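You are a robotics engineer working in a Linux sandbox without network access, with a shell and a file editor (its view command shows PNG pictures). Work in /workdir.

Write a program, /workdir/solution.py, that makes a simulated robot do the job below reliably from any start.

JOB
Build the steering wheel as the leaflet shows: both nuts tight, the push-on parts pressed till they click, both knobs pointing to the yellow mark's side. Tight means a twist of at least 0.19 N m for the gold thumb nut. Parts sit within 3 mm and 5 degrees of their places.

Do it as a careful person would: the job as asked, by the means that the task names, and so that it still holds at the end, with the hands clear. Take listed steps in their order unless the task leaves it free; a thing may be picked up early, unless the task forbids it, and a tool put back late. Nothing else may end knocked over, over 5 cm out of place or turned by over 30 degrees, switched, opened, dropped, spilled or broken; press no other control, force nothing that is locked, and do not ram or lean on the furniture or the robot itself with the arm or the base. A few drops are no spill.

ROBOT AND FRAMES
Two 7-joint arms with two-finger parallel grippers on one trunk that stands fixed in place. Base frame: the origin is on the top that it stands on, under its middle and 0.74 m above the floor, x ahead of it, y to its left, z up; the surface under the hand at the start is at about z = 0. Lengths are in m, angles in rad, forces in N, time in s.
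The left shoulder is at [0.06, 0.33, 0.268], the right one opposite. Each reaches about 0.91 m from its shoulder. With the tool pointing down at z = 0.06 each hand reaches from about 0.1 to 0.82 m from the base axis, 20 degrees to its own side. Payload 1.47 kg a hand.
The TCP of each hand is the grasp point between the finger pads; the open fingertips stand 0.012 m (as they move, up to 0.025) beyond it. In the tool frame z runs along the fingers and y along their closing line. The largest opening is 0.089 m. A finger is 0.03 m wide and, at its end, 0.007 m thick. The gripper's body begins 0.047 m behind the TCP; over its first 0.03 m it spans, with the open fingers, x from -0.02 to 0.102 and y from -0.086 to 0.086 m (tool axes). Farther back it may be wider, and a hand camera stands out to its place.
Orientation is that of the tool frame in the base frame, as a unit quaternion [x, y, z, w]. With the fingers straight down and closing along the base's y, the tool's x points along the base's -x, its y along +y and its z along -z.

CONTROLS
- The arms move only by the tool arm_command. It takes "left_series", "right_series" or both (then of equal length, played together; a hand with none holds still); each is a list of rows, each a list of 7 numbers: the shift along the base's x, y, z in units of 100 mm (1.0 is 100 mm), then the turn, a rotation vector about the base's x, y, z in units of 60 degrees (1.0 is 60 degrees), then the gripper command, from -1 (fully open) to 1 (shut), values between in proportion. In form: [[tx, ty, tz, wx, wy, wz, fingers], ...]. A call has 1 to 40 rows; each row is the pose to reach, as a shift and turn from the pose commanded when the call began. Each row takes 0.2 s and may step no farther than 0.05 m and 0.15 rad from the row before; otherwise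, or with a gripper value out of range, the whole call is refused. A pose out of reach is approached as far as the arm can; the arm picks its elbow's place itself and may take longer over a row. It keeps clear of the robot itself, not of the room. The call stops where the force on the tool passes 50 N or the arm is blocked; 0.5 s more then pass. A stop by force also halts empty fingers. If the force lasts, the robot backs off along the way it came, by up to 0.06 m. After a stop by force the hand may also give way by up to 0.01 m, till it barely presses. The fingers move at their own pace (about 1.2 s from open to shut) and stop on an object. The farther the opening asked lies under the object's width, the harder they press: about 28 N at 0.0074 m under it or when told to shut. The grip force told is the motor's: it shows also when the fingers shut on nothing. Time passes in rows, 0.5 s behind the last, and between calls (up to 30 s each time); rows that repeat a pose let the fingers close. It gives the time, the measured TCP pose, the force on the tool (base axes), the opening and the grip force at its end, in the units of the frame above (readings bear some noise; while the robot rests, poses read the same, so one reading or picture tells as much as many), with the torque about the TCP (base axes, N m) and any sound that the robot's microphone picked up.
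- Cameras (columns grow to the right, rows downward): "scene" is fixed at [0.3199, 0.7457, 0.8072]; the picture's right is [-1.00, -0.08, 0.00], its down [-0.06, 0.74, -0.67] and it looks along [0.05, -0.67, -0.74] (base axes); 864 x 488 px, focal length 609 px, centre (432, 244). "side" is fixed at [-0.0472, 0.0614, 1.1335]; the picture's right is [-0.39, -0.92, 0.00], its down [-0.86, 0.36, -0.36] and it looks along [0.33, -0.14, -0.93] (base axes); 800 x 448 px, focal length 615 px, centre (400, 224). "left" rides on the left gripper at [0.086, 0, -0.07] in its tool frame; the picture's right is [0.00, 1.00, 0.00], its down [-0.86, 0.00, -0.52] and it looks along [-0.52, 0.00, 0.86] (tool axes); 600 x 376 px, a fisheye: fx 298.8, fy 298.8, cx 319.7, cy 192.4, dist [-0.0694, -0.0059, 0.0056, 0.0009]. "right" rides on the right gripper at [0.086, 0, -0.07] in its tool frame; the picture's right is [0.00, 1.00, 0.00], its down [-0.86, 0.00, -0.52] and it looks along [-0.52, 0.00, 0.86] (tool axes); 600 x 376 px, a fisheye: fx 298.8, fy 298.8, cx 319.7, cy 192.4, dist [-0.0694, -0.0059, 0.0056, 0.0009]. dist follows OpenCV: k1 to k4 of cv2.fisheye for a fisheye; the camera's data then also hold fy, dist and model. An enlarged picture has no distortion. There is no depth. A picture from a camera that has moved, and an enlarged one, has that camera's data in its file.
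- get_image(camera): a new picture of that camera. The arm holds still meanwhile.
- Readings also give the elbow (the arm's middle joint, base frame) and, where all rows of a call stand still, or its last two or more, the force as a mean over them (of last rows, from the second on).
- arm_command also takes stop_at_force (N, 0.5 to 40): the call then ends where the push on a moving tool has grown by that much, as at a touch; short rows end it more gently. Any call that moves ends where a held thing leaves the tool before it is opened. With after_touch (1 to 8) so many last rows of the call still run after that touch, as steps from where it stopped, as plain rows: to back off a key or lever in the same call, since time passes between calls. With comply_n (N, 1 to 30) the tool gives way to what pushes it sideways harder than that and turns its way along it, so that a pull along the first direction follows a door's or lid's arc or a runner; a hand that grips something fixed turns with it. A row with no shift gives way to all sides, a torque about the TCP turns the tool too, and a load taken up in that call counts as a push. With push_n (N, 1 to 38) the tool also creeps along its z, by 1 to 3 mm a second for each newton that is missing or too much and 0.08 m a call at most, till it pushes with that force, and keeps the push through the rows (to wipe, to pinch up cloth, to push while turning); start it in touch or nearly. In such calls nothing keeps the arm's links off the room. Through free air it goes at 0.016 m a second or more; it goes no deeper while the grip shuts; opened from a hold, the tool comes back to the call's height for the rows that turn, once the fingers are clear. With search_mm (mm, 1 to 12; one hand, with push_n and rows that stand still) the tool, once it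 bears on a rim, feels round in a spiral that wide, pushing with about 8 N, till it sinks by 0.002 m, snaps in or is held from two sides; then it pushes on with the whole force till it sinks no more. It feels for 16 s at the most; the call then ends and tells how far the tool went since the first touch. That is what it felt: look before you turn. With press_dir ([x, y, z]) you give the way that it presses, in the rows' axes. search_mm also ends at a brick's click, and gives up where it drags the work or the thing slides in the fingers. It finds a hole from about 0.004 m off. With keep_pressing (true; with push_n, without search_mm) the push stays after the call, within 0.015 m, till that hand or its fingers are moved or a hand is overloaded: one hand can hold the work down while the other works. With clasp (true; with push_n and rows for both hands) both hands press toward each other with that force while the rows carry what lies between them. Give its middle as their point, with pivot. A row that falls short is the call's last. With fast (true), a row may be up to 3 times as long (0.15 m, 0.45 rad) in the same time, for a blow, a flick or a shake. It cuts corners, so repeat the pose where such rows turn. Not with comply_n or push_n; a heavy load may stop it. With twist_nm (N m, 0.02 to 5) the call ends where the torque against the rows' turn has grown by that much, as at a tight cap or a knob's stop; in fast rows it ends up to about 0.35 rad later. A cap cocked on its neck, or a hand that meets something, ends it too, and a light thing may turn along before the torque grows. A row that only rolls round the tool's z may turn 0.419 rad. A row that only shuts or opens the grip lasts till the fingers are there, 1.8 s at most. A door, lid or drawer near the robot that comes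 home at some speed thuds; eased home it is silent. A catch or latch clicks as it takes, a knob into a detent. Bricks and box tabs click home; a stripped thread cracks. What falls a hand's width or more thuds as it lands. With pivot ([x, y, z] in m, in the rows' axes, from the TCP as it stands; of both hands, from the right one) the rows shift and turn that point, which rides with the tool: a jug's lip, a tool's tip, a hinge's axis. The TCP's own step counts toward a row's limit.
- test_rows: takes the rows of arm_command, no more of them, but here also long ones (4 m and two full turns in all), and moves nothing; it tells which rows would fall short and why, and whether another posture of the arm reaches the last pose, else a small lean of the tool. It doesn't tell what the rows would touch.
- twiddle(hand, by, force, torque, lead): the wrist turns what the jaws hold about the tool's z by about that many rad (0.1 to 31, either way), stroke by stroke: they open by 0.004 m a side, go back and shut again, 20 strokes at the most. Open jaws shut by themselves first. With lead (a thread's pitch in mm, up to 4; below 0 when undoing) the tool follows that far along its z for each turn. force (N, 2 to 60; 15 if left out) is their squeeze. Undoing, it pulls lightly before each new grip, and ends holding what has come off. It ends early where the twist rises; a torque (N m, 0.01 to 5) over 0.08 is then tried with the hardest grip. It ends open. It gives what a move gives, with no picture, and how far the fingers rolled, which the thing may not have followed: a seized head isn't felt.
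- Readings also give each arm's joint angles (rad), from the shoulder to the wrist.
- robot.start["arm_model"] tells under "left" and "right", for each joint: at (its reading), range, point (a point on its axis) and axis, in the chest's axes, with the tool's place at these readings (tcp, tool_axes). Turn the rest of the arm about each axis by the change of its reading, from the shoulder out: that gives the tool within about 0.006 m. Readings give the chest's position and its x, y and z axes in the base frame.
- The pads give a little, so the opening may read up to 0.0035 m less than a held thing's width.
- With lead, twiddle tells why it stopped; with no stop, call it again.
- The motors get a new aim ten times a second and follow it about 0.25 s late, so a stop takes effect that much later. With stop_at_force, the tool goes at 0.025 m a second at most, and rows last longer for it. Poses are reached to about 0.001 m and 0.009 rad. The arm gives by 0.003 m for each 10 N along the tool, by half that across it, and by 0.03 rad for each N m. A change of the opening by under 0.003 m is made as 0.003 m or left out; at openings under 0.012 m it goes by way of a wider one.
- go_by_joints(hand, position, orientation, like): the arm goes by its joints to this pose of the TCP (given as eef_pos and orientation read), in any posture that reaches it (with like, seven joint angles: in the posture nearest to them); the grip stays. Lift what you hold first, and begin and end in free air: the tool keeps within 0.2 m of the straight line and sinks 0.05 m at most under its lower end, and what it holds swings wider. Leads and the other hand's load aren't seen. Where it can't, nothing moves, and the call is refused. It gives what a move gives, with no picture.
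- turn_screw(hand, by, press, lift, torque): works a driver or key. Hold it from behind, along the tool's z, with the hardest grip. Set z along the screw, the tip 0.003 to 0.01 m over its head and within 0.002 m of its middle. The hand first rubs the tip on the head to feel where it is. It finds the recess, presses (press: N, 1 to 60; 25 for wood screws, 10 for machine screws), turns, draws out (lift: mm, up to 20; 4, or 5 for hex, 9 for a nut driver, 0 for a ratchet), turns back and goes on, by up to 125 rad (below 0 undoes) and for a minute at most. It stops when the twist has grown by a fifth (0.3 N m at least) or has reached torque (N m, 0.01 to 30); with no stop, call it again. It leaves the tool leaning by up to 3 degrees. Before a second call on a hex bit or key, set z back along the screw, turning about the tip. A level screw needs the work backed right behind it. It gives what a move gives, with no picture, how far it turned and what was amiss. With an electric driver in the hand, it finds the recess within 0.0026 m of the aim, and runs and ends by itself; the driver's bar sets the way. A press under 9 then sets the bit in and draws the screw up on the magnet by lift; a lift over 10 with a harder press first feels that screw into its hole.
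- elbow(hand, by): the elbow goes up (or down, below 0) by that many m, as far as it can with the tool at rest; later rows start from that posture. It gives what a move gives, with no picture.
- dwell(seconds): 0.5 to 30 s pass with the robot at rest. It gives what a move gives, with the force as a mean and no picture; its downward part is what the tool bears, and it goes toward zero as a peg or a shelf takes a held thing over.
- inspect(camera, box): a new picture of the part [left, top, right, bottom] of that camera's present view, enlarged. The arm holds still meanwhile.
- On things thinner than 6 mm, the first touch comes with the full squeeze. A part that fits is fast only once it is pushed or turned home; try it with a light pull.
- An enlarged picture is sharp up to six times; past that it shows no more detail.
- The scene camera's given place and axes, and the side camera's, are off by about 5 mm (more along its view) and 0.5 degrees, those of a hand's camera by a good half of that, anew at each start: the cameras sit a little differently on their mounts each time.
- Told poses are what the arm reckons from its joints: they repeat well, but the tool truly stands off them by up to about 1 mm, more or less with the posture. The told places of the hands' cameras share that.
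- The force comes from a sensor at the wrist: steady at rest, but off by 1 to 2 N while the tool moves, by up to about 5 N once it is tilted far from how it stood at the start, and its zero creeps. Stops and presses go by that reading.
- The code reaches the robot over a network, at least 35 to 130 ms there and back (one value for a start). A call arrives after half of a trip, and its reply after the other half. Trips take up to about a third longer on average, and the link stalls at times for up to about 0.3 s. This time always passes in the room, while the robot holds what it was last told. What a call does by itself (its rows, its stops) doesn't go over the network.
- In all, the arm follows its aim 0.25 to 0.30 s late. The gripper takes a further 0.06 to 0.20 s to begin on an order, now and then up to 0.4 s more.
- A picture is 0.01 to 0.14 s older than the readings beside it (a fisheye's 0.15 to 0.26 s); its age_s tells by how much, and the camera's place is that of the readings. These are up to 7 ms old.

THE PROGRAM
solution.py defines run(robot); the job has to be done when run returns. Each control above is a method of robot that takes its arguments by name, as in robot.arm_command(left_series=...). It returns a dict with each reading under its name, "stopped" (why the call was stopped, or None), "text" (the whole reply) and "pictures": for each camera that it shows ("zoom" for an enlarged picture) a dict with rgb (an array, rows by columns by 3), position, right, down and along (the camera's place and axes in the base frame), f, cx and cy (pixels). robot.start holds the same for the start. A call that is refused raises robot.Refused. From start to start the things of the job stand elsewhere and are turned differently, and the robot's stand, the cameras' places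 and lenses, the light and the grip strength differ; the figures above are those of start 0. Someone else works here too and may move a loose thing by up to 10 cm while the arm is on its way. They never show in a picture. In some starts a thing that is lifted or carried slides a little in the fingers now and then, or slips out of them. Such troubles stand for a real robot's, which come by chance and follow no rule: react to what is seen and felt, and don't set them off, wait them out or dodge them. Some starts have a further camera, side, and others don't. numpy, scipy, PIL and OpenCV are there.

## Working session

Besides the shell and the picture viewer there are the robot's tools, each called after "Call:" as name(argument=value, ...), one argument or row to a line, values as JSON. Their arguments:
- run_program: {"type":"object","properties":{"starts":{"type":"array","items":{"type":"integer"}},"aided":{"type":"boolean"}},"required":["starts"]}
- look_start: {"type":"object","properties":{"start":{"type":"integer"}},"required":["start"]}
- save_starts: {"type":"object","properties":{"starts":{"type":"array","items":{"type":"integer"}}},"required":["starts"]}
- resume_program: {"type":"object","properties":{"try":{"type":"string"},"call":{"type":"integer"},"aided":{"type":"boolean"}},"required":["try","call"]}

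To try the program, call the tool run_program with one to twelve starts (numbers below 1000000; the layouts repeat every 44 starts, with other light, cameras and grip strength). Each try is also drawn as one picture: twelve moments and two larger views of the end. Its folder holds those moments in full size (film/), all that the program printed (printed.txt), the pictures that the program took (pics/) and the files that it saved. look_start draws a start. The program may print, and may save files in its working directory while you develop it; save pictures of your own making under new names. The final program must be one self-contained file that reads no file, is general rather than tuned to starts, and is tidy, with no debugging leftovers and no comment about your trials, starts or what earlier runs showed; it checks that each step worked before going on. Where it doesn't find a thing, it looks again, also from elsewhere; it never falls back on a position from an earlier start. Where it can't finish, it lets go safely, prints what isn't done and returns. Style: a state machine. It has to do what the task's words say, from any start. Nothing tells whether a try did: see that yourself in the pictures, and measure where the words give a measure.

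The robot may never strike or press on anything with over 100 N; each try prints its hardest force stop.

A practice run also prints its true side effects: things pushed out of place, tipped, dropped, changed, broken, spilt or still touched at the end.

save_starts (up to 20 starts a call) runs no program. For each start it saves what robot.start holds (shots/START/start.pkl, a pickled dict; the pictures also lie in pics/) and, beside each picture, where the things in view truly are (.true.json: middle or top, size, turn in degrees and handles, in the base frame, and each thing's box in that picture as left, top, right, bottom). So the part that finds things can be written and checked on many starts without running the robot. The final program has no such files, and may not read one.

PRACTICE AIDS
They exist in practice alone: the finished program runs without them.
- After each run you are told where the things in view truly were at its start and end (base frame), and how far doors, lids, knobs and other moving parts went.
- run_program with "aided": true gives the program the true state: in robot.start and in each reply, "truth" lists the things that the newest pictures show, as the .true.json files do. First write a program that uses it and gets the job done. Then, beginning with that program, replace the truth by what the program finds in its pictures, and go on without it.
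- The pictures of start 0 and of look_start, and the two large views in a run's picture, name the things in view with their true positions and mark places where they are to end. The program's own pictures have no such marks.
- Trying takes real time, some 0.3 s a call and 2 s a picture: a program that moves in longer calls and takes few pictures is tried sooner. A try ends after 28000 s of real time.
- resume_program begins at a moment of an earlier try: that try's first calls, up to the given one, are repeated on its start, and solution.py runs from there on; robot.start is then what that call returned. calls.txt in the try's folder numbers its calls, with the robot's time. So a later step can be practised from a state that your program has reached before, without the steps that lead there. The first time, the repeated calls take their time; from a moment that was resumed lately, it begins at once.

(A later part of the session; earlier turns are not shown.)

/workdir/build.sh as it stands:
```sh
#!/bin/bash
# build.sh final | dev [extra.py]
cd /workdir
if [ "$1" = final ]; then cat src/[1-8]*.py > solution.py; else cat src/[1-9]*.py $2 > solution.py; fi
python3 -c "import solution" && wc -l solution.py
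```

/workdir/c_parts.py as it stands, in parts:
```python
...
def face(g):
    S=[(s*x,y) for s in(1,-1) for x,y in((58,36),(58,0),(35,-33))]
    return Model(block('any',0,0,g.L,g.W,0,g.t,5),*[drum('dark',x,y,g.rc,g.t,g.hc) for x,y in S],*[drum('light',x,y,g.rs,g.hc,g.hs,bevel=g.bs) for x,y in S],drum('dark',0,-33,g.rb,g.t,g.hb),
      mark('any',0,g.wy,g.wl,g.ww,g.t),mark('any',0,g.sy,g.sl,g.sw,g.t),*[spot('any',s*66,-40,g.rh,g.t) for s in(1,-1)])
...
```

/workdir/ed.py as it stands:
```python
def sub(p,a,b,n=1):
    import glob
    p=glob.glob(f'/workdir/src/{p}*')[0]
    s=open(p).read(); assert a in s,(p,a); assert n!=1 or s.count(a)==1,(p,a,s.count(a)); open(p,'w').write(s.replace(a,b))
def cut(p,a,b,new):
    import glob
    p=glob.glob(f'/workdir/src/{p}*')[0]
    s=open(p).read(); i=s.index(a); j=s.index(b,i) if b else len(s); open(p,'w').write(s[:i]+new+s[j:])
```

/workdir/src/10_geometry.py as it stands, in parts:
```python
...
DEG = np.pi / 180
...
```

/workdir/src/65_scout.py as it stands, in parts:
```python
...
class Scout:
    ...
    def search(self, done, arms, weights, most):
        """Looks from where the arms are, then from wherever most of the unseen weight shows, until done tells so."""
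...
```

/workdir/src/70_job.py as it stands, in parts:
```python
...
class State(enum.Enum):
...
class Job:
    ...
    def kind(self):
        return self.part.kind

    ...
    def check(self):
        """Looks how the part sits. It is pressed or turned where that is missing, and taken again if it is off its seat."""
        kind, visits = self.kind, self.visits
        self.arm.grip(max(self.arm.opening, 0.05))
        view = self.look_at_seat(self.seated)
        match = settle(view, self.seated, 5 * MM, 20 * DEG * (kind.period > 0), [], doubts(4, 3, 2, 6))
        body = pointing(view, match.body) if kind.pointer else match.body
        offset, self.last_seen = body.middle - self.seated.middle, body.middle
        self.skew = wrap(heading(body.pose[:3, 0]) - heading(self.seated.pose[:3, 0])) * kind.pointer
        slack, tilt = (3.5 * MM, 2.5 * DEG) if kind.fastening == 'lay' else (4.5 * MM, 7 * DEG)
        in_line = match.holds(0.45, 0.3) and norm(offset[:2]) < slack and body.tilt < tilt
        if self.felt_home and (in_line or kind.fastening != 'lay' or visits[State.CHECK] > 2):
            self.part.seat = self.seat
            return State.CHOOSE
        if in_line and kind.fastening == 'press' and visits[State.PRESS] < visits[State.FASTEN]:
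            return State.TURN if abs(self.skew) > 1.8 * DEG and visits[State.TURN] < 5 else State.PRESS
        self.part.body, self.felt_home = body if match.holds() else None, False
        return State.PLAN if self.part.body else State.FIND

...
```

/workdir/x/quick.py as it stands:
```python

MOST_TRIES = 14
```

Call:
run_program(
  starts=[12,14,15,16],
  aided=true,
)

```text
start 12: the program ran to its end; ended at 1111 s after 588 calls; force stops 0; side effects: none; picture: runs/028_start12/film.png
truly, at the start (base frame, m): green circuit board middle [0.368, 0.271, 0.006], turned 92.0 degrees; aluminium face plate middle [0.451, -0.292, 0.008], turned -110.0 degrees; dash display middle [0.197, 0.203, 0.01], turned -21.0 degrees; shift light bar middle [0.438, 0.406, 0.006], turned -46.0 degrees; gold thumb nut middle [0.496, 0.053, 0.008], turned -25.0 degrees; gold thumb nut middle [0.521, -0.012, 0.008], turned 91.0 degrees; orange knob middle [0.564, -0.31, 0.009], turned 156.0 degrees; purple knob middle [0.216, 0.323, 0.009], turned -10.0 degrees; red button cap middle [0.494, -0.13, 0.007], turned 8.0 degrees; yellow button cap middle [0.267, 0.054, 0.007], turned 29.0 degrees; green button cap middle [0.44, -0.16, 0.007], turned 63.0 degrees; blue button cap middle [0.263, -0.038, 0.007], turned -141.0 degrees; red hand grip middle [0.498, 0.502, 0.01], turned 104.0 degrees; red hand grip middle [0.273, -0.304, 0.01], turned -78.0 degrees; carbon wheel plate middle [0.381, 0.03, 0.044], turned -90.0 degrees; leaflet middle [0.665, 0.032, 0.133], turned -91.0 degrees
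truly, at the end (base frame, m): green circuit board middle [0.379, 0.031, 0.056], turned -92.0 degrees; aluminium face plate middle [0.378, 0.031, 0.074], turned -92.0 degrees; dash display middle [0.39, 0.03, 0.062], turned -93.0 degrees; shift light bar middle [0.422, 0.029, 0.062], turned -93.0 degrees; gold thumb nut middle [0.341, 0.098, 0.076], turned -74.0 degrees; gold thumb nut middle [0.335, -0.034, 0.076], turned 20.0 degrees; orange knob middle [0.347, 0.067, 0.08], turned -92.0 degrees; purple knob middle [0.344, -0.003, 0.08], turned -93.0 degrees; red button cap middle [0.417, 0.087, 0.078], turned 52.0 degrees; yellow button cap middle [0.381, 0.089, 0.078], turned 54.0 degrees; green button cap middle [0.412, -0.029, 0.078], turned 92.0 degrees; blue button cap middle [0.376, -0.027, 0.078], turned -172.0 degrees; red hand grip middle [0.384, 0.148, 0.056], turned 88.0 degrees; red hand grip middle [0.372, -0.088, 0.056], turned -93.0 degrees
The steering wheel is built.

start 14: the program ran to its end; ended at 1119 s after 669 calls; force stops 0; side effects: none; picture: runs/028_start14/film.png
truly, at the start (base frame, m): green circuit board middle [0.433, 0.203, 0.006], turned 71.0 degrees; aluminium face plate middle [0.405, -0.365, 0.008], turned -117.0 degrees; dash display middle [0.252, 0.287, 0.01], turned -98.0 degrees; shift light bar middle [0.587, 0.339, 0.006], turned -170.0 degrees; gold thumb nut middle [0.126, 0.117, 0.008], turned 69.0 degrees; gold thumb nut middle [0.309, 0.153, 0.008], turned 48.0 degrees; orange knob middle [0.525, -0.356, 0.009], turned 25.0 degrees; purple knob middle [0.437, 0.325, 0.009], turned -137.0 degrees; red button cap middle [0.227, -0.013, 0.007], turned -68.0 degrees; yellow button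 cap middle [0.248, -0.255, 0.007], turned 162.0 degrees; green button cap middle [0.07, -0.203, 0.007], turned -149.0 degrees; blue button cap middle [0.232, -0.41, 0.007], turned 50.0 degrees; red hand grip middle [0.68, 0.278, 0.01], turned -1.0 degrees; red hand grip middle [0.596, -0.528, 0.01], turned -70.0 degrees; carbon wheel plate middle [0.381, -0.07, 0.044], turned -90.0 degrees; leaflet middle [0.653, -0.022, 0.133], turned -97.0 degrees
truly, at the end (base frame, m): green circuit board middle [0.378, -0.07, 0.056], turned -91.0 degrees; aluminium face plate middle [0.378, -0.07, 0.074], turned -91.0 degrees; dash display middle [0.39, -0.07, 0.062], turned -91.0 degrees; shift light bar middle [0.422, -0.071, 0.062], turned 89.0 degrees; gold thumb nut middle [0.336, -0.135, 0.076], turned 74.0 degrees; gold thumb nut middle [0.34, -0.003, 0.076], turned 39.0 degrees; orange knob middle [0.345, -0.035, 0.08], turned -92.0 degrees; purple knob middle [0.344, -0.105, 0.08], turned -92.0 degrees; red button cap middle [0.415, -0.013, 0.078], turned -111.0 degrees; yellow button cap middle [0.379, -0.012, 0.078], turned -152.0 degrees; green button cap middle [0.412, -0.129, 0.078], turned 159.0 degrees; blue button cap middle [0.376, -0.128, 0.078], turned 153.0 degrees; red hand grip middle [0.381, 0.048, 0.056], turned -92.0 degrees; red hand grip middle [0.375, -0.188, 0.056], turned -92.0 degrees
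The steering wheel is built.

start 15: the program ran to its end; ended at 1046 s after 603 calls; force stops 0; side effects: none; picture: runs/028_start15/film.png
truly, at the start (base frame, m): green circuit board middle [0.249, 0.552, 0.006], turned -45.0 degrees; aluminium face plate middle [0.303, -0.195, 0.008], turned -175.0 degrees; dash display middle [0.461, 0.536, 0.01], turned 128.0 degrees; shift light bar middle [0.639, 0.439, 0.006], turned -3.0 degrees; gold thumb nut middle [0.269, 0.036, 0.008], turned -129.0 degrees; gold thumb nut middle [0.28, 0.26, 0.008], turned -50.0 degrees; orange knob middle [0.313, -0.036, 0.009], turned -21.0 degrees; purple knob middle [0.548, 0.559, 0.009], turned 116.0 degrees; red button cap middle [0.46, -0.07, 0.007], turned 55.0 degrees; yellow button cap middle [0.473, -0.162, 0.007], turned 107.0 degrees; green button cap middle [0.26, -0.32, 0.007], turned -77.0 degrees; blue button cap middle [0.246, -0.044, 0.007], turned 159.0 degrees; red hand grip middle [0.506, 0.137, 0.01], turned 15.0 degrees; red hand grip middle [0.492, -0.309, 0.01], turned -75.0 degrees; leaflet middle [0.666, 0.1, 0.133], turned -92.0 degrees; carbon wheel plate middle [0.381, 0.13, 0.044], turned -90.0 degrees
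truly, at the end (base frame, m): green circuit board middle [0.378, 0.131, 0.056], turned -90.0 degrees; aluminium face plate middle [0.377, 0.13, 0.074], turned -90.0 degrees; dash display middle [0.39, 0.131, 0.062], turned -90.0 degrees; shift light bar middle [0.422, 0.131, 0.062], turned 90.0 degrees; gold thumb nut middle [0.338, 0.064, 0.077], turned -98.0 degrees; gold thumb nut middle [0.338, 0.196, 0.076], turned -95.0 degrees; orange knob middle [0.344, 0.165, 0.08], turned -90.0 degrees; purple knob middle [0.344, 0.095, 0.08], turned -89.0 degrees; red button cap middle [0.413, 0.188, 0.078], turned 60.0 degrees; yellow button cap middle [0.377, 0.188, 0.078], turned 107.0 degrees; green button cap middle [0.413, 0.072, 0.078], turned 13.0 degrees; blue button cap middle [0.377, 0.072, 0.078], turned -158.0 degrees; red hand grip middle [0.378, 0.248, 0.056], turned -90.0 degrees; red hand grip middle [0.378, 0.012, 0.056], turned -90.0 degrees
The steering wheel is built.

start 16: the program ran to its end; ended at 991 s after 566 calls; force stops 0; side effects: none; picture: runs/028_start16/film.png
truly, at the start (base frame, m): green circuit board middle [0.336, 0.245, 0.006], turned -88.0 degrees; aluminium face plate middle [0.437, -0.448, 0.008], turned -82.0 degrees; dash display middle [0.487, 0.301, 0.01], turned 24.0 degrees; shift light bar middle [0.174, -0.019, 0.006], turned 19.0 degrees; gold thumb nut middle [0.534, 0.024, 0.008], turned 5.0 degrees; gold thumb nut middle [0.187, 0.199, 0.008], turned -85.0 degrees; orange knob middle [0.217, -0.277, 0.009], turned -120.0 degrees; purple knob middle [0.53, 0.138, 0.009], turned -176.0 degrees; red button cap middle [0.331, -0.477, 0.007], turned -76.0 degrees; yellow button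 cap middle [0.535, -0.124, 0.007], turned 112.0 degrees; green button cap middle [0.316, -0.395, 0.007], turned -150.0 degrees; blue button cap middle [0.696, -0.328, 0.007], turned 142.0 degrees; red hand grip middle [0.433, 0.156, 0.01], turned 167.0 degrees; red hand grip middle [0.487, -0.205, 0.01], turned 180.0 degrees; carbon wheel plate middle [0.381, -0.07, 0.044], turned -90.0 degrees; leaflet middle [0.685, -0.07, 0.133], turned -90.0 degrees
truly, at the end (base frame, m): green circuit board middle [0.378, -0.07, 0.056], turned -93.0 degrees; aluminium face plate middle [0.379, -0.07, 0.074], turned -93.0 degrees; dash display middle [0.39, -0.07, 0.062], turned -93.0 degrees; shift light bar middle [0.422, -0.072, 0.062], turned -93.0 degrees; gold thumb nut middle [0.341, -0.002, 0.077], turned 37.0 degrees; gold thumb nut middle [0.335, -0.134, 0.076], turned -97.0 degrees; orange knob middle [0.347, -0.034, 0.08], turned -91.0 degrees; purple knob middle [0.344, -0.104, 0.08], turned -92.0 degrees; red button cap middle [0.417, -0.014, 0.078], turned -67.0 degrees; yellow button cap middle [0.381, -0.012, 0.078], turned 154.0 degrees; green button cap middle [0.412, -0.13, 0.078], turned -122.0 degrees; blue button cap middle [0.376, -0.128, 0.078], turned 170.0 degrees; red hand grip middle [0.383, 0.048, 0.056], turned 87.0 degrees; red hand grip middle [0.373, -0.188, 0.056], turned -93.0 degrees
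The steering wheel is built.
```

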